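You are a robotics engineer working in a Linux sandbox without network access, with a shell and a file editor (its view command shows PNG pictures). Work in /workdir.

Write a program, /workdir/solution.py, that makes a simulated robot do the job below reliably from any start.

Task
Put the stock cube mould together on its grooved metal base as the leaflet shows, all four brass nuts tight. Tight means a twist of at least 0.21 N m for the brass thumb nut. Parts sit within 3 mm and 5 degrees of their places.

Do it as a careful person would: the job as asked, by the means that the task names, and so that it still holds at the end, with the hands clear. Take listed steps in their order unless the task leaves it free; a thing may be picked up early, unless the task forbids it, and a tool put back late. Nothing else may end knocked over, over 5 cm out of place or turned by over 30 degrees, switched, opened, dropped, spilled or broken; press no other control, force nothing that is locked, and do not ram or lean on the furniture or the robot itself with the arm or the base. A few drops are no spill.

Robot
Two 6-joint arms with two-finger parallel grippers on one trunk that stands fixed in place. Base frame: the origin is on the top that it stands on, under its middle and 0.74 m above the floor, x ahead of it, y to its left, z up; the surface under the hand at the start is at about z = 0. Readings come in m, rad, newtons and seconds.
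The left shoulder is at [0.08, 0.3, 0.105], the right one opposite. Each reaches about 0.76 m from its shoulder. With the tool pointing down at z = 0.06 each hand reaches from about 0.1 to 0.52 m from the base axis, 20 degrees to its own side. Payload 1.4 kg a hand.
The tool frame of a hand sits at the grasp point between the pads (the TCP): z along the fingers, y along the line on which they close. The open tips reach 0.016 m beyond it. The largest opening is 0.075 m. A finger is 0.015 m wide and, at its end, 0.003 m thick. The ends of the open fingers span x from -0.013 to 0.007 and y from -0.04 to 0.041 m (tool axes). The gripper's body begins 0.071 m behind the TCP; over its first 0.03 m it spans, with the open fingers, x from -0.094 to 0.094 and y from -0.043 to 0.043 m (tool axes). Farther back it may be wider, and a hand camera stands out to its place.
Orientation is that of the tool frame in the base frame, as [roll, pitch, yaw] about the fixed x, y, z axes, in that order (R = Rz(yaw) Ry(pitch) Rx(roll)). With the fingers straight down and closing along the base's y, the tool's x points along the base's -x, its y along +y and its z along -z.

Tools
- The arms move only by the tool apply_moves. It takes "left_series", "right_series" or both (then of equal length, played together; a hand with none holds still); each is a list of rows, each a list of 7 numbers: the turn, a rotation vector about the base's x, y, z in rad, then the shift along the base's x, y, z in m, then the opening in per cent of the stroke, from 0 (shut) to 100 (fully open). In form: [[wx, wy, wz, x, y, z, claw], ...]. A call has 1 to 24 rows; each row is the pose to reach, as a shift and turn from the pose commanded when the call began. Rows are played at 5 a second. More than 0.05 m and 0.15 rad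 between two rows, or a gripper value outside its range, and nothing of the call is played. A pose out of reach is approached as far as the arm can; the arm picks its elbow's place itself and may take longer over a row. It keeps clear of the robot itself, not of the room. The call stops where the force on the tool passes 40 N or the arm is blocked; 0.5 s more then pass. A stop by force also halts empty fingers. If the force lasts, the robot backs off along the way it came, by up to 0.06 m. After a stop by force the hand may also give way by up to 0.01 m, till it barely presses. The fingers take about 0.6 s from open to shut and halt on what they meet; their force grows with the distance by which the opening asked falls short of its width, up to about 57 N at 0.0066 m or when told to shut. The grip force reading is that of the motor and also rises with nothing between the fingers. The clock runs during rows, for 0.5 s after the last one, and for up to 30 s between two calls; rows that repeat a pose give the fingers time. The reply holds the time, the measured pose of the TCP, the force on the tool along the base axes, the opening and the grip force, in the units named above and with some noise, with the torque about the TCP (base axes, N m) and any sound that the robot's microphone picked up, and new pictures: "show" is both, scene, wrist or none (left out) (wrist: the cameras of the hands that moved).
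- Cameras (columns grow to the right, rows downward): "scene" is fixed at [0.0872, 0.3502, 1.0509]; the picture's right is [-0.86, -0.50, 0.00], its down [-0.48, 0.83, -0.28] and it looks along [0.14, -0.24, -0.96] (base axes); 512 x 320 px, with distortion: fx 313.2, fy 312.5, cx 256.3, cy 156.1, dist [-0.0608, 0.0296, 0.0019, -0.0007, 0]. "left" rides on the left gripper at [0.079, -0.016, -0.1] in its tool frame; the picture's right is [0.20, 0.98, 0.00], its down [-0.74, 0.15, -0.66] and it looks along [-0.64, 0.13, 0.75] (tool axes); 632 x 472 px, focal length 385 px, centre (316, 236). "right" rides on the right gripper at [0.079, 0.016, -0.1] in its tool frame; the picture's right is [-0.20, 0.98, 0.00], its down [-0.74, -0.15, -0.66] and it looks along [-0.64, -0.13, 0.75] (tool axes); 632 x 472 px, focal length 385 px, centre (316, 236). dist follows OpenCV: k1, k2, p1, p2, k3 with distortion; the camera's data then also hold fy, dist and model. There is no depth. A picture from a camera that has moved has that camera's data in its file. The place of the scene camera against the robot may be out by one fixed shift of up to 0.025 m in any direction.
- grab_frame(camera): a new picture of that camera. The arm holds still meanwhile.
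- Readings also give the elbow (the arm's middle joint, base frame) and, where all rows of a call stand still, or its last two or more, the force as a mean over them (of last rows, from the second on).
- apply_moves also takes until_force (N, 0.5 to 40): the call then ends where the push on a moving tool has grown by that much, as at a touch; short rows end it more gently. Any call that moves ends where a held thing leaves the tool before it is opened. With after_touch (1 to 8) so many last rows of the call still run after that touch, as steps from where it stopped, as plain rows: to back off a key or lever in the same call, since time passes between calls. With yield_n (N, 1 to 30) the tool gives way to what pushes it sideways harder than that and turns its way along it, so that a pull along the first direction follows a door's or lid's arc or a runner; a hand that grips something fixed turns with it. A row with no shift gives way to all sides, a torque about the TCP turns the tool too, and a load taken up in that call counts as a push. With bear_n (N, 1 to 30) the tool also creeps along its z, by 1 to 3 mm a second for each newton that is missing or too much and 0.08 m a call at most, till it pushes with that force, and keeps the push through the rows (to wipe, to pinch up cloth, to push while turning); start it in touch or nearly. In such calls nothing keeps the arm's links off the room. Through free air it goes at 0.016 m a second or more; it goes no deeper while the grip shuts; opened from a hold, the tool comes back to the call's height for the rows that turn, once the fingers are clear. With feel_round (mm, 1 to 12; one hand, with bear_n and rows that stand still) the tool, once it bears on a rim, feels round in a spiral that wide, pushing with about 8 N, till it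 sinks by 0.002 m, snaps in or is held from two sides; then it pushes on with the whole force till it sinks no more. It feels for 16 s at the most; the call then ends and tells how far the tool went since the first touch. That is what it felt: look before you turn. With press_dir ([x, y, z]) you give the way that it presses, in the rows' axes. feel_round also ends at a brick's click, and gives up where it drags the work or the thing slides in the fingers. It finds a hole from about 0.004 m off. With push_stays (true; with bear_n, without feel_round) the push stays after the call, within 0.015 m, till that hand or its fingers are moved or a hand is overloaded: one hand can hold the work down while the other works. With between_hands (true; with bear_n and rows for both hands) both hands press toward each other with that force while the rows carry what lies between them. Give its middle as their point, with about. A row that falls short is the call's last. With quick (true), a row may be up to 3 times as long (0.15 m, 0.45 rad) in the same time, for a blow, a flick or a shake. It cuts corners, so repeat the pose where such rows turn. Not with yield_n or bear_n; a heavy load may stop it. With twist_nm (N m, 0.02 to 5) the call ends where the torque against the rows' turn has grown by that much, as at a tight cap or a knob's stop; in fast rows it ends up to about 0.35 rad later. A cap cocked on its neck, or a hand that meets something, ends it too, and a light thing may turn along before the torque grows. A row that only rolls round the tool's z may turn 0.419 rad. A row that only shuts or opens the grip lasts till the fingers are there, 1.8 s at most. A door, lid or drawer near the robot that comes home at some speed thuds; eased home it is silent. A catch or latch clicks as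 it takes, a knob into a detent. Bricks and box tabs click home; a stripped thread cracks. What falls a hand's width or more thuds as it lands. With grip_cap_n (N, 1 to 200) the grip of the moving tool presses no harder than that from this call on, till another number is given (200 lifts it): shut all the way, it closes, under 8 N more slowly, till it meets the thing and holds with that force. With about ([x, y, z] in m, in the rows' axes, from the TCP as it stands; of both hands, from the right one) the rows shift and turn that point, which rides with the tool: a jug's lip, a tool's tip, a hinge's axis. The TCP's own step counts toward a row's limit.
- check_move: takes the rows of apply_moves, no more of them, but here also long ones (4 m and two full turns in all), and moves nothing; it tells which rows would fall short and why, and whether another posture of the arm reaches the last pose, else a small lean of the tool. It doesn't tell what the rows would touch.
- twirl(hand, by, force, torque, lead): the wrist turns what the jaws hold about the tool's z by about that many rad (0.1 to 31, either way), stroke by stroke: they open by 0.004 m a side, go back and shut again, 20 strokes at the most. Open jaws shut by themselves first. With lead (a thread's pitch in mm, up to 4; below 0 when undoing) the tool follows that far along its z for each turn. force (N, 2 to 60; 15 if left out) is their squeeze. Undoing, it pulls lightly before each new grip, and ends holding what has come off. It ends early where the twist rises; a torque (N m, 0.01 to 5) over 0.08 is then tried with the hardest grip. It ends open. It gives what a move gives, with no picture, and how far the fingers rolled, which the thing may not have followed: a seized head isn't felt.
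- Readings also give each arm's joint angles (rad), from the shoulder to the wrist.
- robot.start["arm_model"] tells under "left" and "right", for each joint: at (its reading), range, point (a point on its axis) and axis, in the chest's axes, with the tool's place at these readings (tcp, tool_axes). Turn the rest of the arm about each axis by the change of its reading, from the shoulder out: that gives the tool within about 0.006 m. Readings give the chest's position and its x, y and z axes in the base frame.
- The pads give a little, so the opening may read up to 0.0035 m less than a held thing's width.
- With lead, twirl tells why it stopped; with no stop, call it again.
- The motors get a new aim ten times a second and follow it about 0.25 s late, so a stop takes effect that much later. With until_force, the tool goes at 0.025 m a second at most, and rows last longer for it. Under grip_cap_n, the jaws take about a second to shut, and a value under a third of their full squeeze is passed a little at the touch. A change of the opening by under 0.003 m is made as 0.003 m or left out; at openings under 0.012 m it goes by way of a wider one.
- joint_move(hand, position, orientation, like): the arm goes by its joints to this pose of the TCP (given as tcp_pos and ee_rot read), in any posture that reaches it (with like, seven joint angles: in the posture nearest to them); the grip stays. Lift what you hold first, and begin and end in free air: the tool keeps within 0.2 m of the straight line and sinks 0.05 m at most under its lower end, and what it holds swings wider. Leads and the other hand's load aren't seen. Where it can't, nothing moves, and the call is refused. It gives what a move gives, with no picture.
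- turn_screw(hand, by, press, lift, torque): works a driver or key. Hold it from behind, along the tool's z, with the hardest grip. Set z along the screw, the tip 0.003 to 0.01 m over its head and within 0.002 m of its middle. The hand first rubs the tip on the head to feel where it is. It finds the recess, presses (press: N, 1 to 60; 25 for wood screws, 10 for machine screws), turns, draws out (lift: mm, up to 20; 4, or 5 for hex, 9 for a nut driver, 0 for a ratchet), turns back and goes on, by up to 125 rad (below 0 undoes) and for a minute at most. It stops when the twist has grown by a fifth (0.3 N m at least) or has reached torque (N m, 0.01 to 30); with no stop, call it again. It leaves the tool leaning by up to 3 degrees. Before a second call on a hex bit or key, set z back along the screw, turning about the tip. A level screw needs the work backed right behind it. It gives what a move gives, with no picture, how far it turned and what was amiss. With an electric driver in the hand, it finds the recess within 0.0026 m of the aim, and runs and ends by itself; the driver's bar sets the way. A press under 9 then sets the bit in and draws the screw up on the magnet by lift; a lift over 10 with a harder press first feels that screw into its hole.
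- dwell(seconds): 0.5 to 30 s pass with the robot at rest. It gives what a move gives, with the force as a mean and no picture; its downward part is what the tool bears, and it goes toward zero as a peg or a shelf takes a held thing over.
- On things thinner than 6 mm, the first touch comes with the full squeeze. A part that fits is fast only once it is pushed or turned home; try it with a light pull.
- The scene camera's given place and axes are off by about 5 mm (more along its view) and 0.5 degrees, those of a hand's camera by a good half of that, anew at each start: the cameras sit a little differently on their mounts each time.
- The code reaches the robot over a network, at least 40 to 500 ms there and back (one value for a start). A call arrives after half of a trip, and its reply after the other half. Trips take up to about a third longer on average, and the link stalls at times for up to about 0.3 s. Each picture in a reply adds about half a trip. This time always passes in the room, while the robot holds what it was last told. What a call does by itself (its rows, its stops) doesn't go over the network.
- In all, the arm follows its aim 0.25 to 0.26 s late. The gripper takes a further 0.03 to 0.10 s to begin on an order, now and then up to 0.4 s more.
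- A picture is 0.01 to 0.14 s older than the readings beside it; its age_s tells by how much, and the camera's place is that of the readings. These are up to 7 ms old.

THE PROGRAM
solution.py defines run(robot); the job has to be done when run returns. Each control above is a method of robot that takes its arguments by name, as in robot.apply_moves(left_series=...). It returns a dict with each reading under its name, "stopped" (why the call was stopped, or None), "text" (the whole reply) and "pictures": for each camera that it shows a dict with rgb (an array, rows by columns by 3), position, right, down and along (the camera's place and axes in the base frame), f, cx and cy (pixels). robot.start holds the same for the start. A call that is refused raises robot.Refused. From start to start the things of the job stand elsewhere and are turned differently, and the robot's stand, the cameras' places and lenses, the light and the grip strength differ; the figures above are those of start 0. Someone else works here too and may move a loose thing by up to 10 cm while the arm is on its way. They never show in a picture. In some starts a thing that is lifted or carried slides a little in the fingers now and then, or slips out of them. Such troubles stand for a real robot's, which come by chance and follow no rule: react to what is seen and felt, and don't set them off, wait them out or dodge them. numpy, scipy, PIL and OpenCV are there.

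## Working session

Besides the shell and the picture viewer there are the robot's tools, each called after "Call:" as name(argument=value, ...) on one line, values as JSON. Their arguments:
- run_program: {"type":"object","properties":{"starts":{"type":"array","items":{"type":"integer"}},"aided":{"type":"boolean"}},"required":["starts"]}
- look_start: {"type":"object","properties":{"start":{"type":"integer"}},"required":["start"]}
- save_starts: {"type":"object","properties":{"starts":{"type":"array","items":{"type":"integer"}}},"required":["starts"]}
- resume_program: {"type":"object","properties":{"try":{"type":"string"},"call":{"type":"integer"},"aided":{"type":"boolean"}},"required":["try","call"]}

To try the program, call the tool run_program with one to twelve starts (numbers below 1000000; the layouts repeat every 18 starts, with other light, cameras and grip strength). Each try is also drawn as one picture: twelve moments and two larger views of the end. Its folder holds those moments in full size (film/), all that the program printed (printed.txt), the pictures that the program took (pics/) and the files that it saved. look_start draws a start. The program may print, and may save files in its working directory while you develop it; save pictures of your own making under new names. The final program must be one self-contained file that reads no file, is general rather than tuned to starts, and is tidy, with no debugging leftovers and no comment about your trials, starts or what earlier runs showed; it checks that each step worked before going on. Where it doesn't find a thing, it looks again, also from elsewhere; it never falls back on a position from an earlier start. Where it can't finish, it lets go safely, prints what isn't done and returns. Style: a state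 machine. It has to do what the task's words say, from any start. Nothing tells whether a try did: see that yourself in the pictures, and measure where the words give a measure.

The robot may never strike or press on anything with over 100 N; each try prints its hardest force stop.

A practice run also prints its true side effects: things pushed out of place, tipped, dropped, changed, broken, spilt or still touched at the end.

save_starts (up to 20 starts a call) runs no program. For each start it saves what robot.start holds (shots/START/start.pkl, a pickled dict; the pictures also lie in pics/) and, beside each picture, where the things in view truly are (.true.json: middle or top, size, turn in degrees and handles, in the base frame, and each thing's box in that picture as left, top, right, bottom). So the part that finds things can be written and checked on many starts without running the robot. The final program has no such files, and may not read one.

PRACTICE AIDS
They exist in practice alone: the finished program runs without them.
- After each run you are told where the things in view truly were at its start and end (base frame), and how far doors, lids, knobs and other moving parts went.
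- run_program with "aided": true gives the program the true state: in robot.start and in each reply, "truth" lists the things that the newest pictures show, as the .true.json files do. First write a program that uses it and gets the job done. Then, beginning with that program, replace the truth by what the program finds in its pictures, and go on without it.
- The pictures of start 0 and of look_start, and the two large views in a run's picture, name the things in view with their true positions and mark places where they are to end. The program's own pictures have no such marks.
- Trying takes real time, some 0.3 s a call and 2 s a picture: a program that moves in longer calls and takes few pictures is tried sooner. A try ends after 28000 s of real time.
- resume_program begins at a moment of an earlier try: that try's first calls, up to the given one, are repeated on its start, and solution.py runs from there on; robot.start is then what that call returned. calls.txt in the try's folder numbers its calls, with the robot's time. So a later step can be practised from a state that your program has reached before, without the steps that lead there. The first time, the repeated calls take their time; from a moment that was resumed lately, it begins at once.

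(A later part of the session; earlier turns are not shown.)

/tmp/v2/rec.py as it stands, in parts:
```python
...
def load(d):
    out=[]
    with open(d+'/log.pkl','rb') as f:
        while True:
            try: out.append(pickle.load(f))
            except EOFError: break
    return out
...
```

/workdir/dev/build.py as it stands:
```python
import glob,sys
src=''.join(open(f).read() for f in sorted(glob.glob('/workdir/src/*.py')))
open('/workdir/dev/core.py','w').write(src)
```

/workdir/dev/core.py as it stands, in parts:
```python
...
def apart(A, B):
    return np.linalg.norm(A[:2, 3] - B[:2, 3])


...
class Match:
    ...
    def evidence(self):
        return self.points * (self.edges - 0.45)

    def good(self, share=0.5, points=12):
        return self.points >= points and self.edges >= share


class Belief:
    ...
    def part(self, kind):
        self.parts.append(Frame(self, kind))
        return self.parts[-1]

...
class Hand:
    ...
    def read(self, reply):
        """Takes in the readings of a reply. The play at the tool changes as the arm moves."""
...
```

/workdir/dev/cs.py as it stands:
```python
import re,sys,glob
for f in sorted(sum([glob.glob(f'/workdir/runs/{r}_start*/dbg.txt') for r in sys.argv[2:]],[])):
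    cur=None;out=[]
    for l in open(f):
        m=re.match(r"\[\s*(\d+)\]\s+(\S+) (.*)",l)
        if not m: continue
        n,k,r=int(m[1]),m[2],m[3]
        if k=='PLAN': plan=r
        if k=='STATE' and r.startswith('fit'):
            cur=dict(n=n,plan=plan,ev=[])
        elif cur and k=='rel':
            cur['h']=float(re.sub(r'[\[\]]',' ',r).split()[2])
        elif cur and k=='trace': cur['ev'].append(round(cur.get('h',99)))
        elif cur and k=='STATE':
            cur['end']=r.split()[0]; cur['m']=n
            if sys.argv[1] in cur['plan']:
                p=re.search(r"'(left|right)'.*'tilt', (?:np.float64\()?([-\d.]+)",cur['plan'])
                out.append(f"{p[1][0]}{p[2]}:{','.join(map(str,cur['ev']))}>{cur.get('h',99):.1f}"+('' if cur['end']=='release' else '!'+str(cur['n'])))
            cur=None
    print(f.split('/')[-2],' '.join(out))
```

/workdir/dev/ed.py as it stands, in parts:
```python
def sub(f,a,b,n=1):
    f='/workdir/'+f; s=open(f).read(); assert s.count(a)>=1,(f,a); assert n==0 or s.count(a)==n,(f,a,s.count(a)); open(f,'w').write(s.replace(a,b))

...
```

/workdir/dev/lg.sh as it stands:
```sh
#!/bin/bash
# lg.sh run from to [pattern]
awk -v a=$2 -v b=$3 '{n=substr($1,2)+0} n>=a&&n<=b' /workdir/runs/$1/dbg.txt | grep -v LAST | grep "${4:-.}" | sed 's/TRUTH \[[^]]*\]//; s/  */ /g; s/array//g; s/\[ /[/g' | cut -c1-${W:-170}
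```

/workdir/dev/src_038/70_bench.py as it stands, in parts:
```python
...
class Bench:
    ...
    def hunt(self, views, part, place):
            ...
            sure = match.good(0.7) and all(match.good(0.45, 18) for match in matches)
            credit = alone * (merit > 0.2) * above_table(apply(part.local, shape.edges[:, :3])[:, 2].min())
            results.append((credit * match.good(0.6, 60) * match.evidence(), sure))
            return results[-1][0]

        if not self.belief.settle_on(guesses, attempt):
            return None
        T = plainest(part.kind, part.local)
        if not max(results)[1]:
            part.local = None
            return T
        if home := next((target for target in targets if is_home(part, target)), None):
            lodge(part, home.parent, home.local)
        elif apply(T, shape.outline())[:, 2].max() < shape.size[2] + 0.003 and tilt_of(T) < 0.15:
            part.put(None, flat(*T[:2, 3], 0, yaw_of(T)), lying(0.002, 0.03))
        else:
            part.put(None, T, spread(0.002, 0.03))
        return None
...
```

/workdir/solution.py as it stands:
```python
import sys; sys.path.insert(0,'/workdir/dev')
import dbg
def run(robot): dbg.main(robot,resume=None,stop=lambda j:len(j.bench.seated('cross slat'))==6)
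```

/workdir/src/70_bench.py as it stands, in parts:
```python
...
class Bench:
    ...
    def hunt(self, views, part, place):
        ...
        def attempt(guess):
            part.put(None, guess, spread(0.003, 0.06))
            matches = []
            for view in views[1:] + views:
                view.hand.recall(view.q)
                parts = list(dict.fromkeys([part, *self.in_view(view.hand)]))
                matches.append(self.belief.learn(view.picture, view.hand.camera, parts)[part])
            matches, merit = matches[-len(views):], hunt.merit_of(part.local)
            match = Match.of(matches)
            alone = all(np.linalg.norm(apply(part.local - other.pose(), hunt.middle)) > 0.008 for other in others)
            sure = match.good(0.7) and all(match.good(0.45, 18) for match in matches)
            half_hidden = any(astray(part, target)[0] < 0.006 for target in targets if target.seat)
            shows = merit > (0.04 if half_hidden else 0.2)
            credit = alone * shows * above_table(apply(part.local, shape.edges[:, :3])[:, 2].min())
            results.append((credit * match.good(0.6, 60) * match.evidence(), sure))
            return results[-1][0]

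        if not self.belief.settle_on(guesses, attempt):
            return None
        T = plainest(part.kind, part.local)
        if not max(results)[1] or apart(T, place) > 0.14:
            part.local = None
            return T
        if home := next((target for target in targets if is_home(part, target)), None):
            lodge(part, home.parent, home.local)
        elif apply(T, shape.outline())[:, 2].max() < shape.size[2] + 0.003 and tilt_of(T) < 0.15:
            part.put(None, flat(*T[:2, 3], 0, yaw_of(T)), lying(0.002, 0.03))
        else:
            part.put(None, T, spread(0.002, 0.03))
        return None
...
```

```bash
cd /workdir; cat > /tmp/e.py <<'E'
import sys; sys.path.insert(0,'dev')
from ed import sub
f='src/70_bench.py'
sub(f,"        if not max(results)[1] or apart(T, place) > 0.14:\n","        if not max(results)[1]:\n")
sub(f,"""            sure = match.good(0.7) and all(match.good(0.45, 18) for match in matches)
""","""            near = apart(part.local, place) < 0.14
            sure = near and match.good(0.7) and all(match.good(0.45, 18) for match in matches)
""")
sub(f,"results.append((credit * match.good(0.6, 60) * match.evidence(), sure))","results.append((credit * (1 if near else 0.4) * match.good(0.6, 60) * match.evidence(), sure))")
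E
python3 /tmp/e.py; sed -n 268,320p src/70_bench.py; dev/mk.sh "len(j.bench.seated('cross slat'))==6"; grep -n "LIMIT" dev/dbg.py | cut -c1-120
```

```text
                self.confirm(view, kind, place, any(place is T for _, T in fresh))

    def hunt(self, views, part, place):
        """Looks round a place for a part that may lie any way up, or may have dropped into a seat or a slot.

        If something like the part shows, but far off or not well in every view, it gives that pose as a lead.
        """
        hunt, shape, others = Hunt(self.room, part.shape), part.shape, self.belief.known(part.kind)
        for view in views:
            self.review([view])
            hunt.add(view.picture, view.hand.camera, self.in_view(view.hand))
        targets = self.planner.slots(part) + (self.open_seats(part.kind) if self.base.local is not None else [])
        guesses = [*hunt.likeliest(place, 6), place, *(T for _, T in self.hints[part.kind])]
        guesses = sorted((T for guess in guesses for T in (guess, overturned(shape, guess))), key=hunt.merit_of)[-11:]
        homes = sorted(map(where, targets), key=lambda T: apart(T, self.last_seen[part]))
        guesses += [self.last_seen[part], *homes[:1], *sorted(homes[1:], key=hunt.merit_of)[-2:]]
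        results = []

        def attempt(guess):
            part.put(None, guess, spread(0.003, 0.06))
            matches = []
            for view in views[1:] + views:
                view.hand.recall(view.q)
                parts = list(dict.fromkeys([part, *self.in_view(view.hand)]))
                matches.append(self.belief.learn(view.picture, view.hand.camera, parts)[part])
            matches, merit = matches[-len(views):], hunt.merit_of(part.local)
            match = Match.of(matches)
            alone = all(np.linalg.norm(apply(part.local - other.pose(), hunt.middle)) > 0.008 for other in others)
            near = apart(part.local, place) < 0.14
            sure = near and match.good(0.7) and all(match.good(0.45, 18) for match in matches)
            half_hidden = any(astray(part, target)[0] < 0.006 for target in targets if target.seat)
            shows = merit > (0.04 if half_hidden else 0.2)
            credit = alone * shows * above_table(apply(part.local, shape.edges[:, :3])[:, 2].min())
            results.append((credit * (1 if near else 0.4) * match.good(0.6, 60) * match.evidence(), sure))
            return results[-1][0]

        if not self.belief.settle_on(guesses, attempt):
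            return None
        T = plainest(part.kind, part.local)
        if not max(results)[1]:
            part.local = None
            return T
        if home := next((target for target in targets if is_home(part, target)), None):
            lodge(part, home.parent, home.local)
        elif apply(T, shape.outline())[:, 2].max() < shape.size[2] + 0.003 and tilt_of(T) < 0.15:
            part.put(None, flat(*T[:2, 3], 0, yaw_of(T)), lying(0.002, 0.03))
        else:
            part.put(None, T, spread(0.002, 0.03))
        return None

    def discover(self, views, hunted=None, place=None):
        """Looks for the missing parts in some views, and charts the table. Gives the hunt's lead."""
        postures = [hand.q for hand in self.hands]
111:LIMIT=9000
118:        if G.stop and G.stop(s) or time.time()-G.t0>LIMIT: raise Stop()
```

Call:
run_program(starts=[454,456,460,197,426,448], aided=true)

```text
start 454: the program ran to its end; ended at 738 s after 426 calls; force stops 0; side effects: none; picture: runs/039_start454/film.png
truly, at the start (base frame, m): mould base middle [0.381, -0.075, 0.039], turned -96.0 degrees; long slat middle [0.21, 0.207, 0.025], turned -103.0 degrees; long slat middle [0.239, 0.2, 0.025], turned -103.0 degrees; long slat middle [0.268, 0.194, 0.025], turned -103.0 degrees; long slat middle [0.297, 0.187, 0.025], turned -103.0 degrees; cross slat middle [0.434, 0.276, 0.021], turned 4.0 degrees; cross slat middle [0.436, 0.244, 0.021], turned 4.0 degrees; cross slat middle [0.438, 0.213, 0.021], turned 4.0 degrees; cross slat middle [0.44, 0.181, 0.021], turned 4.0 degrees; cross slat middle [0.442, 0.149, 0.021], turned 4.0 degrees; cross slat middle [0.444, 0.117, 0.021], turned 4.0 degrees; mould lid middle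 [0.436, -0.331, 0.018], turned -75.0 degrees; clamp bar middle [0.237, -0.338, 0.006], turned -87.0 degrees; clamp bar middle [0.3, -0.368, 0.006], turned -85.0 degrees; brass thumb nut middle [0.097, -0.433, 0.008], turned 80.0 degrees; brass thumb nut middle [0.262, -0.511, 0.008], turned -2.0 degrees
truly, at the end (base frame, m): mould base middle [0.381, -0.075, 0.039], turned -96.0 degrees; long slat middle [0.336, -0.07, 0.03], turned -95.0 degrees; long slat middle [0.366, -0.073, 0.03], turned -96.0 degrees; long slat middle [0.426, -0.079, 0.03], turned -95.0 degrees; long slat middle [0.396, -0.076, 0.03], turned -96.0 degrees; cross slat middle [0.377, -0.119, 0.034], turned -6.0 degrees; cross slat middle [0.379, -0.09, 0.034], turned -6.0 degrees; cross slat middle [0.382, -0.06, 0.034], turned -6.0 degrees; cross slat middle [0.385, -0.03, 0.034], turned -6.0 degrees; cross slat middle [0.388, 0.0, 0.034], turned -5.0 degrees; cross slat middle [0.374, -0.149, 0.034], turned -6.0 degrees; mould lid middle [0.436, -0.331, 0.018], turned -75.0 degrees; clamp bar middle [0.237, -0.338, 0.006], turned -87.0 degrees; clamp bar middle [0.3, -0.368, 0.006], turned -85.0 degrees; brass thumb nut middle [0.097, -0.433, 0.008], turned 80.0 degrees; brass thumb nut middle [0.262, -0.511, 0.008], turned -2.0 degrees
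stopped by dev

start 456: the program ran to its end; ended at 588 s after 368 calls; force stops 0; side effects: none; picture: runs/039_start456/film.png
truly, at the start (base frame, m): mould base middle [0.388, -0.183, 0.039], turned -89.0 degrees; long slat middle [0.138, -0.01, 0.025], turned -106.0 degrees; long slat middle [0.167, -0.018, 0.025], turned -106.0 degrees; long slat middle [0.196, -0.027, 0.025], turned -106.0 degrees; long slat middle [0.225, -0.035, 0.025], turned -106.0 degrees; cross slat middle [0.447, 0.17, 0.021], turned 5.0 degrees; cross slat middle [0.449, 0.139, 0.021], turned 5.0 degrees; cross slat middle [0.452, 0.107, 0.021], turned 5.0 degrees; cross slat middle [0.455, 0.075, 0.021], turned 5.0 degrees; cross slat middle [0.458, 0.044, 0.021], turned 5.0 degrees; cross slat middle [0.461, 0.012, 0.021], turned 5.0 degrees; mould lid middle [0.453, -0.435, 0.018], turned -90.0 degrees; clamp bar middle [0.338, -0.435, 0.006], turned -94.0 degrees; clamp bar middle [0.288, -0.452, 0.006], turned -92.0 degrees; brass thumb nut middle [0.232, -0.182, 0.008], turned -122.0 degrees; brass thumb nut middle [0.226, -0.435, 0.008], turned -44.0 degrees
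truly, at the end (base frame, m): mould base middle [0.388, -0.183, 0.039], turned -89.0 degrees; long slat middle [0.342, -0.185, 0.03], turned -89.0 degrees; long slat middle [0.372, -0.184, 0.03], turned -89.0 degrees; long slat middle [0.432, -0.183, 0.03], turned 91.0 degrees; long slat middle [0.402, -0.184, 0.03], turned -89.0 degrees; cross slat middle [0.386, -0.139, 0.034], turned 1.0 degrees; cross slat middle [0.386, -0.109, 0.034], turned 1.0 degrees; cross slat middle [0.387, -0.169, 0.034], turned 1.0 degrees; cross slat middle [0.387, -0.199, 0.034], turned 1.0 degrees; cross slat middle [0.387, -0.229, 0.034], turned 1.0 degrees; cross slat middle [0.388, -0.259, 0.034], turned 1.0 degrees; mould lid middle [0.453, -0.435, 0.018], turned -90.0 degrees; clamp bar middle [0.338, -0.435, 0.006], turned -94.0 degrees; clamp bar middle [0.288, -0.452, 0.006], turned -92.0 degrees; brass thumb nut middle [0.232, -0.182, 0.008], turned -122.0 degrees; brass thumb nut middle [0.226, -0.435, 0.008], turned -44.0 degrees
stopped by dev

start 460: the program ran to its end; ended at 611 s after 342 calls; force stops 0; side effects: none; picture: runs/039_start460/film.png
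truly, at the start (base frame, m): mould base middle [0.381, -0.094, 0.039], turned -103.0 degrees; long slat middle [0.22, 0.188, 0.025], turned -92.0 degrees; long slat middle [0.25, 0.187, 0.025], turned -92.0 degrees; long slat middle [0.28, 0.186, 0.025], turned -92.0 degrees; long slat middle [0.31, 0.186, 0.025], turned -92.0 degrees; cross slat middle [0.534, 0.257, 0.021], turned -26.0 degrees; cross slat middle [0.52, 0.229, 0.021], turned -26.0 degrees; cross slat middle [0.506, 0.2, 0.021], turned -26.0 degrees; cross slat middle [0.492, 0.171, 0.021], turned -26.0 degrees; cross slat middle [0.478, 0.143, 0.021], turned -26.0 degrees; cross slat middle [0.464, 0.114, 0.021], turned -26.0 degrees; mould lid middle [0.46, -0.367, 0.018], turned -88.0 degrees; clamp bar middle [0.352, -0.336, 0.006], turned -91.0 degrees; clamp bar middle [0.125, -0.471, 0.006], turned -116.0 degrees; brass thumb nut middle [0.337, -0.509, 0.008], turned -134.0 degrees; brass thumb nut middle [0.23, -0.129, 0.008], turned 83.0 degrees
truly, at the end (base frame, m): mould base middle [0.381, -0.094, 0.039], turned -103.0 degrees; long slat middle [0.424, -0.104, 0.03], turned -103.0 degrees; long slat middle [0.395, -0.097, 0.03], turned -103.0 degrees; long slat middle [0.366, -0.09, 0.03], turned -103.0 degrees; long slat middle [0.337, -0.084, 0.03], turned -103.0 degrees; cross slat middle [0.397, -0.02, 0.034], turned -13.0 degrees; cross slat middle [0.391, -0.05, 0.034], turned -13.0 degrees; cross slat middle [0.384, -0.079, 0.034], turned -13.0 degrees; cross slat middle [0.377, -0.108, 0.034], turned -13.0 degrees; cross slat middle [0.37, -0.138, 0.034], turned -13.0 degrees; cross slat middle [0.363, -0.167, 0.034], turned -13.0 degrees; mould lid middle [0.46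, -0.367, 0.018], turned -88.0 degrees; clamp bar middle [0.352, -0.336, 0.006], turned -91.0 degrees; clamp bar middle [0.125, -0.471, 0.006], turned -116.0 degrees; brass thumb nut middle [0.337, -0.509, 0.008], turned -134.0 degrees; brass thumb nut middle [0.23, -0.129, 0.008], turned 83.0 degrees
stopped by dev

start 197: the program ran to its end; ended at 568 s after 357 calls; force stops 0; side effects: none; picture: runs/039_start197/film.png
truly, at the start (base frame, m): mould base middle [0.399, -0.004, 0.039], turned -91.0 degrees; long slat middle [0.191, 0.238, 0.025], turned -87.0 degrees; long slat middle [0.221, 0.239, 0.025], turned -87.0 degrees; long slat middle [0.251, 0.241, 0.025], turned -87.0 degrees; long slat middle [0.281, 0.242, 0.025], turned -87.0 degrees; cross slat middle [0.462, 0.353, 0.021], turned -3.0 degrees; cross slat middle [0.46, 0.322, 0.021], turned -3.0 degrees; cross slat middle [0.459, 0.29, 0.021], turned -3.0 degrees; cross slat middle [0.457, 0.258, 0.021], turned -3.0 degrees; cross slat middle [0.455, 0.226, 0.021], turned -3.0 degrees; cross slat middle [0.454, 0.194, 0.021], turned -3.0 degrees; mould lid middle [0.44, -0.262, 0.018], turned -86.0 degrees; clamp bar middle [0.201, -0.369, 0.006], turned -125.0 degrees; clamp bar middle [0.272, 0.023, 0.006], turned -89.0 degrees; brass thumb nut middle [0.177, 0.05, 0.008], turned 85.0 degrees; brass thumb nut middle [0.164, -0.075, 0.008], turned 24.0 degrees
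truly, at the end (base frame, m): mould base middle [0.399, -0.004, 0.039], turned -91.0 degrees; long slat middle [0.354, -0.003, 0.03], turned -91.0 degrees; long slat middle [0.384, -0.003, 0.03], turned -91.0 degrees; long slat middle [0.414, -0.003, 0.03], turned -91.0 degrees; long slat middle [0.444, -0.004, 0.03], turned -91.0 degrees; cross slat middle [0.399, 0.042, 0.034], turned -1.0 degrees; cross slat middle [0.399, -0.018, 0.034], turned -1.0 degrees; cross slat middle [0.398, -0.078, 0.034], turned -1.0 degrees; cross slat middle [0.398, -0.048, 0.034], turned -1.0 degrees; cross slat middle [0.399, 0.012, 0.034], turned -1.0 degrees; cross slat middle [0.4, 0.072, 0.034], turned -1.0 degrees; mould lid middle [0.44, -0.262, 0.018], turned -86.0 degrees; clamp bar middle [0.201, -0.369, 0.006], turned -125.0 degrees; clamp bar middle [0.272, 0.023, 0.006], turned -89.0 degrees; brass thumb nut middle [0.177, 0.05, 0.008], turned 85.0 degrees; brass thumb nut middle [0.164, -0.075, 0.008], turned 24.0 degrees
stopped by dev

start 426: the program ran to its end; ended at 711 s after 385 calls; force stops 0; side effects: none; picture: runs/039_start426/film.png
truly, at the start (base frame, m): mould base middle [0.388, -0.01, 0.039], turned 88.0 degrees; long slat middle [0.19, 0.301, 0.025], turned -120.0 degrees; long slat middle [0.216, 0.286, 0.025], turned -120.0 degrees; long slat middle [0.242, 0.271, 0.025], turned -120.0 degrees; long slat middle [0.268, 0.256, 0.025], turned -120.0 degrees; cross slat middle [0.443, 0.343, 0.021], turned -1.0 degrees; cross slat middle [0.442, 0.312, 0.021], turned -1.0 degrees; cross slat middle [0.442, 0.28, 0.021], turned -1.0 degrees; cross slat middle [0.441, 0.248, 0.021], turned -1.0 degrees; cross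 slat middle [0.44, 0.216, 0.021], turned -1.0 degrees; cross slat middle [0.439, 0.184, 0.021], turned -1.0 degrees; mould lid middle [0.453, -0.235, 0.018], turned -90.0 degrees; clamp bar middle [0.319, -0.23, 0.006], turned -63.0 degrees; clamp bar middle [0.309, -0.385, 0.006], turned 13.0 degrees; brass thumb nut middle [0.225, -0.098, 0.008], turned -10.0 degrees; brass thumb nut middle [0.087, -0.129, 0.008], turned -176.0 degrees
truly, at the end (base frame, m): mould base middle [0.388, -0.01, 0.039], turned 88.0 degrees; long slat middle [0.343, -0.008, 0.03], turned 88.0 degrees; long slat middle [0.373, -0.009, 0.03], turned 88.0 degrees; long slat middle [0.403, -0.01, 0.03], turned 88.0 degrees; long slat middle [0.433, -0.011, 0.03], turned 88.0 degrees; cross slat middle [0.388, 0.005, 0.034], turned -2.0 degrees; cross slat middle [0.385, -0.055, 0.034], turned -2.0 degrees; cross slat middle [0.384, -0.085, 0.034], turned -2.0 degrees; cross slat middle [0.387, -0.025, 0.034], turned -2.0 degrees; cross slat middle [0.389, 0.035, 0.034], turned -2.0 degrees; cross slat middle [0.391, 0.066, 0.034], turned -2.0 degrees; mould lid middle [0.453, -0.235, 0.018], turned -90.0 degrees; clamp bar middle [0.319, -0.23, 0.006], turned -63.0 degrees; clamp bar middle [0.309, -0.385, 0.006], turned 13.0 degrees; brass thumb nut middle [0.087, -0.129, 0.008], turned -176.0 degrees; brass thumb nut middle [0.177, 0.005, 0.008], turned 161.0 degrees
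inspect: the long slat isn't where it was
stopped by dev

start 448: the program ran to its end; ended at 588 s after 401 calls; force stops 0; side effects: none; picture: runs/039_start448/film.png
truly, at the start (base frame, m): mould base middle [0.397, -0.079, 0.039], turned -92.0 degrees; long slat middle [0.137, 0.146, 0.025], turned -106.0 degrees; long slat middle [0.166, 0.138, 0.025], turned -106.0 degrees; long slat middle [0.195, 0.13, 0.025], turned -106.0 degrees; long slat middle [0.224, 0.122, 0.025], turned -106.0 degrees; cross slat middle [0.489, 0.263, 0.021], turned -17.0 degrees; cross slat middle [0.48, 0.232, 0.021], turned -17.0 degrees; cross slat middle [0.47, 0.202, 0.021], turned -17.0 degrees; cross slat middle [0.46, 0.172, 0.021], turned -17.0 degrees; cross slat middle [0.451, 0.141, 0.021], turned -17.0 degrees; cross slat middle [0.441, 0.111, 0.021], turned -17.0 degrees; mould lid middle [0.451, -0.315, 0.018], turned -90.0 degrees; clamp bar middle [0.322, -0.331, 0.006], turned -66.0 degrees; clamp bar middle [0.276, -0.516, 0.006], turned -7.0 degrees; brass thumb nut middle [0.236, -0.301, 0.008], turned -68.0 degrees; brass thumb nut middle [0.217, -0.24, 0.008], turned 164.0 degrees
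truly, at the end (base frame, m): mould base middle [0.397, -0.079, 0.039], turned -92.0 degrees; long slat middle [0.351, -0.078, 0.03], turned -92.0 degrees; long slat middle [0.381, -0.079, 0.03], turned -92.0 degrees; long slat middle [0.411, -0.08, 0.03], turned -92.0 degrees; long slat middle [0.441, -0.081, 0.03], turned -92.0 degrees; cross slat middle [0.399, -0.004, 0.034], turned -2.0 degrees; cross slat middle [0.396, -0.064, 0.034], turned -2.0 degrees; cross slat middle [0.394, -0.124, 0.034], turned -2.0 degrees; cross slat middle [0.393, -0.154, 0.034], turned 178.0 degrees; cross slat middle [0.395, -0.094, 0.034], turned -2.0 degrees; cross slat middle [0.397, -0.034, 0.034], turned -2.0 degrees; mould lid middle [0.451, -0.315, 0.018], turned -90.0 degrees; clamp bar middle [0.322, -0.331, 0.006], turned -66.0 degrees; clamp bar middle [0.276, -0.516, 0.006], turned -7.0 degrees; brass thumb nut middle [0.236, -0.301, 0.008], turned -68.0 degrees; brass thumb nut middle [0.217, -0.24, 0.008], turned 164.0 degrees
stopped by dev
```

```bash
cd /workdir; cat dev/src_036/*.py > solution.py; python3 dev/cs.py "cross slat" 039 | cut -c1-220; grep -n "SETBACK\|HUNT" runs/039_start426/dbg.txt | sed 's/  */ /g' | cut -c1-220
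```

```text
039_start197 l0.5:36,36,20,20,20,13,13>-0.5 l0.4:32,32,23,23,23,14,14,14,8,7,7>-0.7 l0.2:36,36,20,20,20,11,11,11,1>0.5 l0.2:33,33,19,19,19,8>0.3 l0.1:36,36,20,20,20,13,13>-0.6 l0.1:33,33,24,24,24,6>-0.1
039_start426 l0.5:33,33,26,26,24,24,12,12,12>-1.6 l0.3:35,35,21,21,21,12,12>-0.7 l0.2:36,36,14,14,13,13>-0.5 l0.1:33,33,22,22,22,12,12,12>0.2 l0.1:33,33,21,21,21,6>0.3 l0.1:35,35,21,21,21,10,10>0.0
039_start448 l0.0:15>-0.3 r0.1:34,34,20,20,20>-0.9 l0.6:30,30,13,13,13>-0.5 l0.5:34,30,30,20,20,20,6,6>1.0 l0.4:36,36,36,36,36,36,20,20,20,9,9>-1.0 l0.2:35,35,30,30,30,13,13,13>-0.7 l0.1:35,35,25,25,25,16,16,16,16>-0.9
039_start454 r0.6:36,36,19,19,19,3>0.4 l0.6:31,31,29,29,29,8>-0.1 l0.5:35,35,21,21,21,12,12>-0.7 l0.3:36,36,28,27,27,27,2>-1.2 l0.2:36,36,21,21,21,7>-0.9 l0.2:35,35,24,24,24,24,3>-1.0
039_start456 r0.4:34,34,22,22,22,13,12,12,12>-1.3 r0.5:32,32,20,20,20,5,5>-0.1 r0.6:34,34,19,19,19,3>0.2 r0.6:34,34,24,24,24,18,18,18,14,14,14>0.5 l0.6:32,32,19,19,15,15>-0.2 l0.6:36,36,27,27,27,12,12>-0.4
039_start460 l0.6:33,33,14,14,14>0.1 l0.6:33,33,15,15,15>-0.5 l0.5:34,34,25,25,25,12,12,12>-0.6 l0.4:34,34,25,25,25>0.9 l0.3:32,32,23,23,23,12,12>-1.2 l0.3:35,35,26,26,26,13,13,13,4,4>-1.0
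127:[85] SETBACK the long slat isn't where it was
161:[102] HUNT long slat#10 [431.2 -11.8] 11s ('mid [431.1 -12.2 30. ] x [ 4.4 99.9 -0. ] z [ 0. 0. 100.]', 'base', False, 'TRUTH [0.433, -0.012, 0.03] inbase [ -0.4 -45. 30. ] yaw 88.0 tilt 0 [0.012, 0.048]')
```

```bash
cd /workdir; python3 - <<'E'
s=open('dev/cs.py').read()
s=s.replace("    cur=None;out=[]","    sys.path.insert(0,'/workdir/dev'); import rec\n    rows={e[0]:max([len(v) for k,v in e[2].items() if k.endswith('series')]+[0]) for e in rec.load(f[:-8]) if e[1]!='note'}\n    cur=None;out=[]")
s=s.replace("k=='trace':","k=='trace' and rows[n]>5:")
open('dev/cs.py','w').write(s)
E
python3 dev/cs.py "cross slat" 039 | cut -c1-220; n=$(grep "STATE fit" runs/039_start197/dbg.txt | sed -n 6p | tr -d '[' | cut -d']' -f1); W=150 dev/lg.sh 039_start197 $n $((n+32)) "trace\|rel"
```

```text
039_start197 l0.5:13>-0.5 l0.4:7>-0.7 l0.2:>0.5 l0.2:>0.3 l0.1:13>-0.6 l0.1:>-0.1
039_start426 l0.5:24,12>-1.6 l0.3:12>-0.7 l0.2:13>-0.5 l0.1:>0.2 l0.1:>0.3 l0.1:>0.0
039_start448 l0.0:15>-0.3 r0.1:>-0.9 l0.6:13>-0.5 l0.5:30>1.0 l0.4:36>-1.0 l0.2:>-0.7 l0.1:16>-0.9
039_start454 r0.6:>0.4 l0.6:>-0.1 l0.5:12>-0.7 l0.3:27>-1.2 l0.2:>-0.9 l0.2:24>-1.0
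039_start456 r0.4:12>-1.3 r0.5:>-0.1 r0.6:>0.2 r0.6:14>0.5 l0.6:15>-0.2 l0.6:12>-0.4
039_start460 l0.6:>0.1 l0.6:>-0.5 l0.5:12>-0.6 l0.4:>0.9 l0.3:23,12>-1.2 l0.3:4>-1.0
[195] rel [-1.3 -1.1 64.9 -2.9 2.1 -5.4] inbase [45.1 -3.2 100. ] yaw -1.0 tilt 0 [0.086, 0.114]
[197] rel [-0.7 0.1 30.8 8.3 3.3 -4.1] inbase [44. -2.2 66. ] yaw -1.0 tilt 1 [0.051, 0.08]
[199] rel [-0.6 0. 32.1 4.2 0.2 -2.4] inbase [44. -2.2 67. ] yaw -1.0 tilt 0 [0.053, 0.081]
[201] trace [0.6 0.5 -0.2 4. 3.9 1.4] F [2.3 -4.6 1.3] T [50. -10. 10.] inbase [45. -2.2 61. ] yaw -1.0 tilt 0 [0.047, 0.075] 
[202] trace [-0.7 1.1 -1.1 5.6 5.6 0.1] F [0.4 -1.3 1.9] T [20. 10. 0.] inbase [46. -0.2 58. ] yaw -1.0 tilt 1 [0.044, 0.073] 
[203] rel [1.3 -1.5 23.4 -9.5 -5.9 0.5] inbase [46. -0.2 58. ] yaw -1.0 tilt 1 [0.044, 0.073]
[204] trace [-0.3 -0. -0.1 2.7 0.9 -0.1] F [-0.8 0.6 0.5] T [-20. 50. 0.] inbase [44. -1.2 54. ] yaw -1.0 tilt 0 [0.04, 0.068] 
[205] trace [-0.3 -0.1 -2.3 3. 1.7 -0.2] F [-0.5 1.1 1. ] T [0. 80. 30.] inbase [44. -1.2 51. ] yaw -1.0 tilt 0 [0.037, 0.065] 
[206] trace [-0.1 -0.3 -1.9 1.2 0.7 -0.2] F [-0.3 0.4 1.1] T [20. 30. -20.] inbase [44. -1.2 48. ] yaw -1.0 tilt 0 [0.034, 0.063] 
[207] rel [0.3 0.4 13.5 -2.5 -1.5 0.3] inbase [44. -1.2 48. ] yaw -1.0 tilt 0 [0.034, 0.063]
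[208] trace [-0.8 0.1 -2.9 3.7 3.1 -0.1] F [0.2 0.2 1.4] T [-10. 70. 20.] inbase [45. -1.2 47. ] yaw -1.0 tilt 0 [0.033, 0.061] 
[209] trace [-0.7 -0. -1.9 2.6 2.5 -0.1] F [0.7 0.2 0.4] T [30. 20. -30.] inbase [45. -1.2 44. ] yaw -1.0 tilt 0 [0.03, 0.058] 
[210] trace [-0.9 0.2 -3.3 3.7 3.9 -0.1] F [0.8 -0.1 2. ] T [30. 100. 0.] inbase [45. -0.2 43. ] yaw -1.0 tilt 0 [0.029, 0.057] 
[211] rel [0.9 -0.2 7.8 -5.7 -4.8 -0. ] inbase [45. -0.2 43. ] yaw -1.0 tilt 0 [0.029, 0.057]
[212] trace [-0.7 0. -3.7 5.7 5.1 0.2] F [0.6 0.6 0.8] T [10. 90. -20.] inbase [45. -0.2 42. ] yaw -1.0 tilt 0 [0.028, 0.056] 
[213] rel [1.2 -0.3 7. -6.8 -5.9 -0. ] inbase [45. -0.2 42. ] yaw -1.0 tilt 0 [0.028, 0.056]
[214] trace [-1.8 -0.5 0.9 -2.5 5.6 -4.6] F [0.3 0. -0.4] T [-10. 20. 10.] inbase [44. -0.2 37. ] yaw -1.0 tilt 0 [0.023, 0.051] 
[215] trace [-1. -0.1 -0.4 1. 2.6 -3.1] F [2.3 -2.8 2.5] T [80. -100. -10.] inbase [45. -1.2 34. ] yaw -1.0 tilt 0 [0.02, 0.049] 
[216] rel [0.9 -0.1 -0.7 -2.1 -2.4 2.4] inbase [45. -1.2 34. ] yaw -1.0 tilt 0 [0.02, 0.049]
[216] STATE release 461s
```

```bash
cd /workdir; cat src/76_screw.py; head -5 dev/bs.py dev/bs2.py dev/bm.py dev/tw.py | cut -c1-200
```

```text
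# ----------------------------------------------------------------------------------------------
# Turning a nut on its stud
# ----------------------------------------------------------------------------------------------

# Twists as the wrist reads them (N m), which is about 0.1 more than the nut bears.
SNUG, FIRM, TIGHT = 0.2, 0.3, 0.42
# The open fingers swing back this much higher than they grip, so as not to catch on the bar if the arm dips.
HOP = 0.009


class Screwing:
    def __init__(self, bench, nut):
        self.bench, self.nut = bench, nut
        self.hand, self.grip, self.yaws = bench.planner.strokes(nut)

    def goal(self, yaw, height=0.0):
        return raised(flat(*self.nut.pose()[:3, 3], yaw) @ self.grip.tool, height)

    def look(self):
        nut = self.nut
        if not self.bench.sight(self.hand, nut, alone=[nut], doubts=[{nut: spread((0, 0, 0.003), 0)}]):
            self.bench.watch(self.hand, nut)
        self.hand.keep_offset()
        nut.seat = flat(*nut.seat[:2, 3], np.clip(nut.local[2, 3], BAR_TOP, NUT_START))

    def approach(self):
        middle = np.median(self.yaws)
        self.bench.travel(self.hand, self.goal(middle, 0.025), self.grip.opening)
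        self.look()
        self.hand.go(self.goal(middle, HOP))

    def wind_up(self):
        """Swings the open fingers back to where a stroke begins, and centres them on the nut."""
        hand, yaws = self.hand, self.yaws
        now = wrap(yaw_of(hand.pose() @ inverse(self.grip.tool)) - yaws.mean()) + yaws.mean()
        swing = [self.goal(yaw, HOP) for yaw in (now, *yaws[yaws >= min(now + 0.05, yaws[0])][::3][::-1])]
        hand.trace([*swing, self.goal(yaws[0], HOP / 2), self.goal(yaws[0])], speed=3)
        self.bench.aim(hand, lambda: self.goal(yaws[0]), self.look, side=0.0025, height=0.002, lean=0.03, yaw=0.1)

    def let_go(self):
        self.hand.relax()
        self.hand.open_to(self.grip.opening, 2, grip_cap_n=200)

    def run_down(self):
        """Spins the nut down to just over its bar, with a light grip."""
        self.approach()
        for _ in range(int(70 / np.ptp(self.yaws))):
            self.wind_up()
            if self.nut.seat[2, 3] < BAR_TOP + 0.0013:
                return
            self.hand.open_to(0, 3, grip_cap_n=25)
            self.hand.trace([self.goal(yaw) for yaw in self.yaws[::-3][::-1]], speed=3, touch=True)
            self.let_go()
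        raise Setback("the nut doesn't run down")

    def twist(self):
        hand = self.hand
        return (hand.torque + np.cross(hand.pose()[:3, 3] - self.nut.pose()[:3, 3], hand.force))[2]

    def tighten(self):
        """Turns the nut on with the hardest grip, a bit at a time, until it holds against the resting wrist.

        Weak fingers slip before the twist reads tight; then a long run of firm readings will do.
        """
        self.approach()
        firm = 0
        for _ in range(int(32 / np.ptp(self.yaws))):
            self.wind_up()
            self.hand.open_to(0, 3, grip_cap_n=200)
            yaws, count = self.yaws[1:], 2
            while len(yaws):
                self.hand.trace([self.goal(yaw) for yaw in yaws[:count]], touch=True)
                twist = self.twist()
                firm += twist > FIRM
                if twist > TIGHT or firm > 8:
                    self.let_go()
                    return
                yaws, count = yaws[count:], 3 if firm or twist > SNUG else 8
            self.let_go()
        raise Setback("the nut doesn't get tight")
==> dev/bs.py <==
import sys,re,numpy as np,collections
S=collections.defaultdict(list)
for run in sys.argv[1:]:
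    tilt=None; back=False
    for l in open(f'/workdir/runs/{run}/dbg.txt'):

==> dev/bs2.py <==
import sys,re,numpy as np
for run in sys.argv[1:]:
    tilt=None; back=False
    for l in open(f'/workdir/runs/{run}/dbg.txt'):
        if 'STROKES' in l: tilt=l.split('STROKES')[1].strip(); back=True

==> dev/bm.py <==
"""Base motion during screwing in logged aided runs."""
import sys,pickle,numpy as np,glob,re
from rec import load
for run in sys.argv[1:]:
    d='/workdir/runs/'+run

==> dev/tw.py <==
import sys,re,numpy as np
for r in sys.argv[1:]:
    L=open(f'/workdir/runs/{r}/dbg.txt').read().split('\n'); on=False; out=[]; ly=None
    tz=lambda t:float(re.search(r' T \[(.*?)\]',t).group(1).split()[2])
    for i,l in enumerate(L):
```

```bash
cd /workdir/dev; R=$(ls ../runs | grep ^038 | grep -v 454); python3 bm.py $R 2>&1 | cut -c1-200 | head -14; python3 tw.py 038_start450 038_start453 038_start463 038_start467 2>&1 | cut -c1-420 | head -30; python3 build.py; OMP_NUM_THREADS=1 python3 smoke.py 0 2>&1 | tail -4 | cut -c1-200; python3 unused.py
```

```text
038_start450 l 0.4 0mm 0d | l 0.0 0mm 0d | l 0.1 0mm 0d | l 0.0 0mm 0d | l 0.3 0mm 0d | l 0.0 0mm 0d | l 0.1 0mm 0d | l 0.0 0mm 0d | l 0.3 0mm 0d | l 0.0 0mm 0d | l 0.1 0mm 0d | l 0.0 0mm 0d
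038_start452 r 0.0 0mm 0d | r 0.6 0mm 0d | l 0.0 0mm 0d | l 0.3 0mm 0d | r 0.0 0mm 0d | r 0.5 0mm 0d | l 0.0 0mm 0d | l 0.3 0mm 0d | r 0.0 0mm 0d | r 0.5 0mm 0d | l 0.0 0mm 0d | l 0.3 0mm 0d
038_start453 r 0.0 0mm 0d | r 0.4 0mm 0d | l 0.0 0mm 0d | l 0.2 0mm 0d | r 0.0 0mm 0d | r 0.4 0mm 0d | l 0.0 0mm 0d | l 0.2 0mm 0d | r 0.0 0mm 0d | r 0.4 0mm 0d | l 0.0 0mm 0d | l 0.2 0mm 0d
038_start456 r 0.0 0mm 0d | r 0.1 0mm 0d | r 0.0 0mm 0d | r 0.3 0mm 0d | r 0.0 0mm 0d | r 0.1 0mm 0d | r 0.0 0mm 0d | r 0.3 0mm 0d | r 0.0 0mm 0d | r 0.1 0mm 0d | r 0.0 0mm 0d | r 0.3 0mm 0d
038_start460 r 0.3 1mm 0d | r 0.0 0mm 0d | r 0.6 0mm 0d | l 0.1 0mm 0d | r 0.2 0mm 0d | r 0.0 0mm 0d | r 0.6 0mm 0d | l 0.1 0mm 0d | r 0.2 0mm 0d | r 0.0 0mm 0d | r 0.6 0mm 0d | l 0.1 0mm 0d
038_start461 l 0.0 0mm -1d | l 0.4 0mm 1d | l 0.0 0mm -1d | l 0.1 0mm 0d | l 0.0 0mm 0d | l 0.4 0mm 0d | l 0.0 0mm 0d | l 0.1 0mm 0d | l 0.0 0mm 0d | l 0.4 0mm 0d | l 0.0 0mm 0d | l 0.1 0mm 0d
038_start462 r 0.4 0mm 0d | r 0.0 0mm 0d | l 0.5 0mm 0d | l 0.0 0mm 0d | r 0.4 0mm 0d | r 0.0 0mm 0d | l 0.4 0mm 0d | l 0.0 0mm 0d | r 0.4 0mm 0d | r 0.0 0mm 0d | l 0.4 0mm 0d | l 0.0 0mm 0d
038_start463 l 0.0 0mm 0d | l 0.0 0mm 0d | l 0.0 0mm 0d | l 0.0 0mm 0d | l 0.0 0mm 0d | l 0.0 0mm 0d | l 0.0 0mm 0d | l 0.0 0mm 0d | l 0.0 0mm 0d | l 0.0 0mm 0d | l 0.0 0mm 0d | l 0.0 0mm 0d
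038_start465 l 0.0 0mm 0d | l 0.4 0mm 0d | l 0.0 0mm 0d | l 0.1 0mm 0d | l 0.0 0mm 0d | l 0.3 0mm 0d | l 0.0 0mm 0d | l 0.1 0mm 0d | l 0.0 0mm 0d | l 0.3 0mm 0d | l 0.0 0mm 0d | l 0.1 0mm 0d
038_start466 r 0.3 0mm 0d | r 0.0 0mm 0d | r 0.6 0mm 0d | r 0.0 0mm 0d | r 0.2 0mm 0d | r 0.0 0mm 0d | r 0.6 0mm 0d | l 0.0 0mm 0d | r 0.2 0mm 0d | r 0.0 0mm 0d | r 0.6 0mm 0d | l 0.0 0mm 0d
038_start467 r 0.5 0mm 0d | r 0.0 0mm 0d | l 0.5 0mm 0d | l 0.0 0mm 0d | r 0.5 0mm 0d | r 0.0 0mm 0d | l 0.5 0mm 0d | l 0.0 0mm 0d | r 0.5 0mm 0d | r 0.0 0mm 0d | l 0.5 0mm 0d | l 0.0 0mm 0d
038_start450 
038_start453 
038_start463 
038_start467 
The mould is together and its four nuts are tight.
636 calls 20 checks
never read ['_']
attrs never read []
long lines []
```

```bash
cd /workdir; tail -60 runs/038_start453/dbg.txt | grep -v LAST | sed 's/  */ /g' | cut -c1-150 | head -30; rm -rf dev/src_040; cp -r src dev/src_040; python3 dev/build.py; cp dev/core.py solution.py; diff <(cat src/*.py) solution.py && echo same; wc -l solution.py
```

```text
[1158] obs r OK b549:0.84 n85:0.74 | b548:0.83 n85:0.70 0.6s F [-0.8 0.1 -0.3] op 41.5
[1158] nut [-60. -80.1 66.5] 
[1159] open 0 -> 0.0268 51.3 F [4.2 0.9 0.8] T [-10. 140. 40.]
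[1160] step [ 0.6 -0.2 1.4 3.4 -3.5 -22.6] F [4. 1.7 0.5] T [-10. 140. 240.] 
[1160] TWIST 7 2 262 240
[1161] step [ 0.4 -0. 1.4 2.8 -3.5 -46.9] F [3. 0.2 1.5] T [ -50. -270. 350.] 
[1161] TWIST 7 2 367 350
[1162] step [ -1.5 -2.8 1.4 -8. 5.3 -26.6] F [ 5.1 1.1 -1.1] T [ 10. 180. 230.] 
[1162] TWIST 7 2 237 230
[1163] step [ -2.4 -2.3 1.6 -3. 9.1 -59.4] F [ 6.1 1.7 -1.4] T [-20. -50. 510.] 
[1163] TWIST 7 2 511 510
[1165] open 0.042 -> 0.0424 0.2 F [ 2.5 2.1 -0.4] T [-50. 10. 10.]
[1165] STATE progress 3973s
[1165] STATE choose 3973s
[1165] STATE screw 3973s
[1165] STROKES left tilt 0.0 span 3.2 2.6s
[1167] travel right [ -1.5 -0.2 -1.2 178.9 49.6 2.2]
[1168] travel left [ 4.5 0.3 -0.6 6.8 -11.3 11.5]
[1169] obs l OK b596:0.81 n84:0.80 | b598:0.80 n84:0.81 0.7s F [ 2.3 -1. 0.5] op 42.4
[1169] nut [60.1 80.1 65.6] TRUTH [0.287, 0.051, 0.074] inbase [60.2 80.3 74. ] yaw -48.0 tilt 0 [0.066, 0.082]
[1170] go [ 0.3 -0.2 1.6 0.8 4.9 -1.4] F [-2.1 2.5 -0.6]
[1171] step [-1.1 0.9 -4. 3.7 7.1 -0.7] F [0.4 0.4 1.2] T [ 0. 70. 10.] 
[1172] obs l OK b301:0.86 n84:0.85 0.4s F [0.3 1. 1.1] op 42.4
[1172] nut [60. 80. 65.9] TRUTH [0.287, 0.051, 0.074] inbase [60.2 80.3 74. ] yaw -48.0 tilt 0 [0.066, 0.082]
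[1173] settle 1 [-0.2 -0.2 0.8 1.9 3.7 0.4]
[1174] obs l OK b300:0.83 n84:0.85 0.4s F [1.7 0.2 1.3] op 42.4
[1174] nut [59.9 80. 65.8] TRUTH [0.287, 0.051, 0.074] inbase [60.2 80.3 74. ] yaw -48.0 tilt 0 [0.066, 0.082]
[1175] open 0 -> 0.0268 51.1 F [0.7 0.3 1.6] T [-80. -20. 20.]
[1176] step [ -0.6 -1.7 1.1 -3.9 -2.3 -27.6] F [-2.8 1.3 -1.5] T [-150. -240. 210.] 
[1176] TWIST 8 2 216 210
same
2643 solution.py
```

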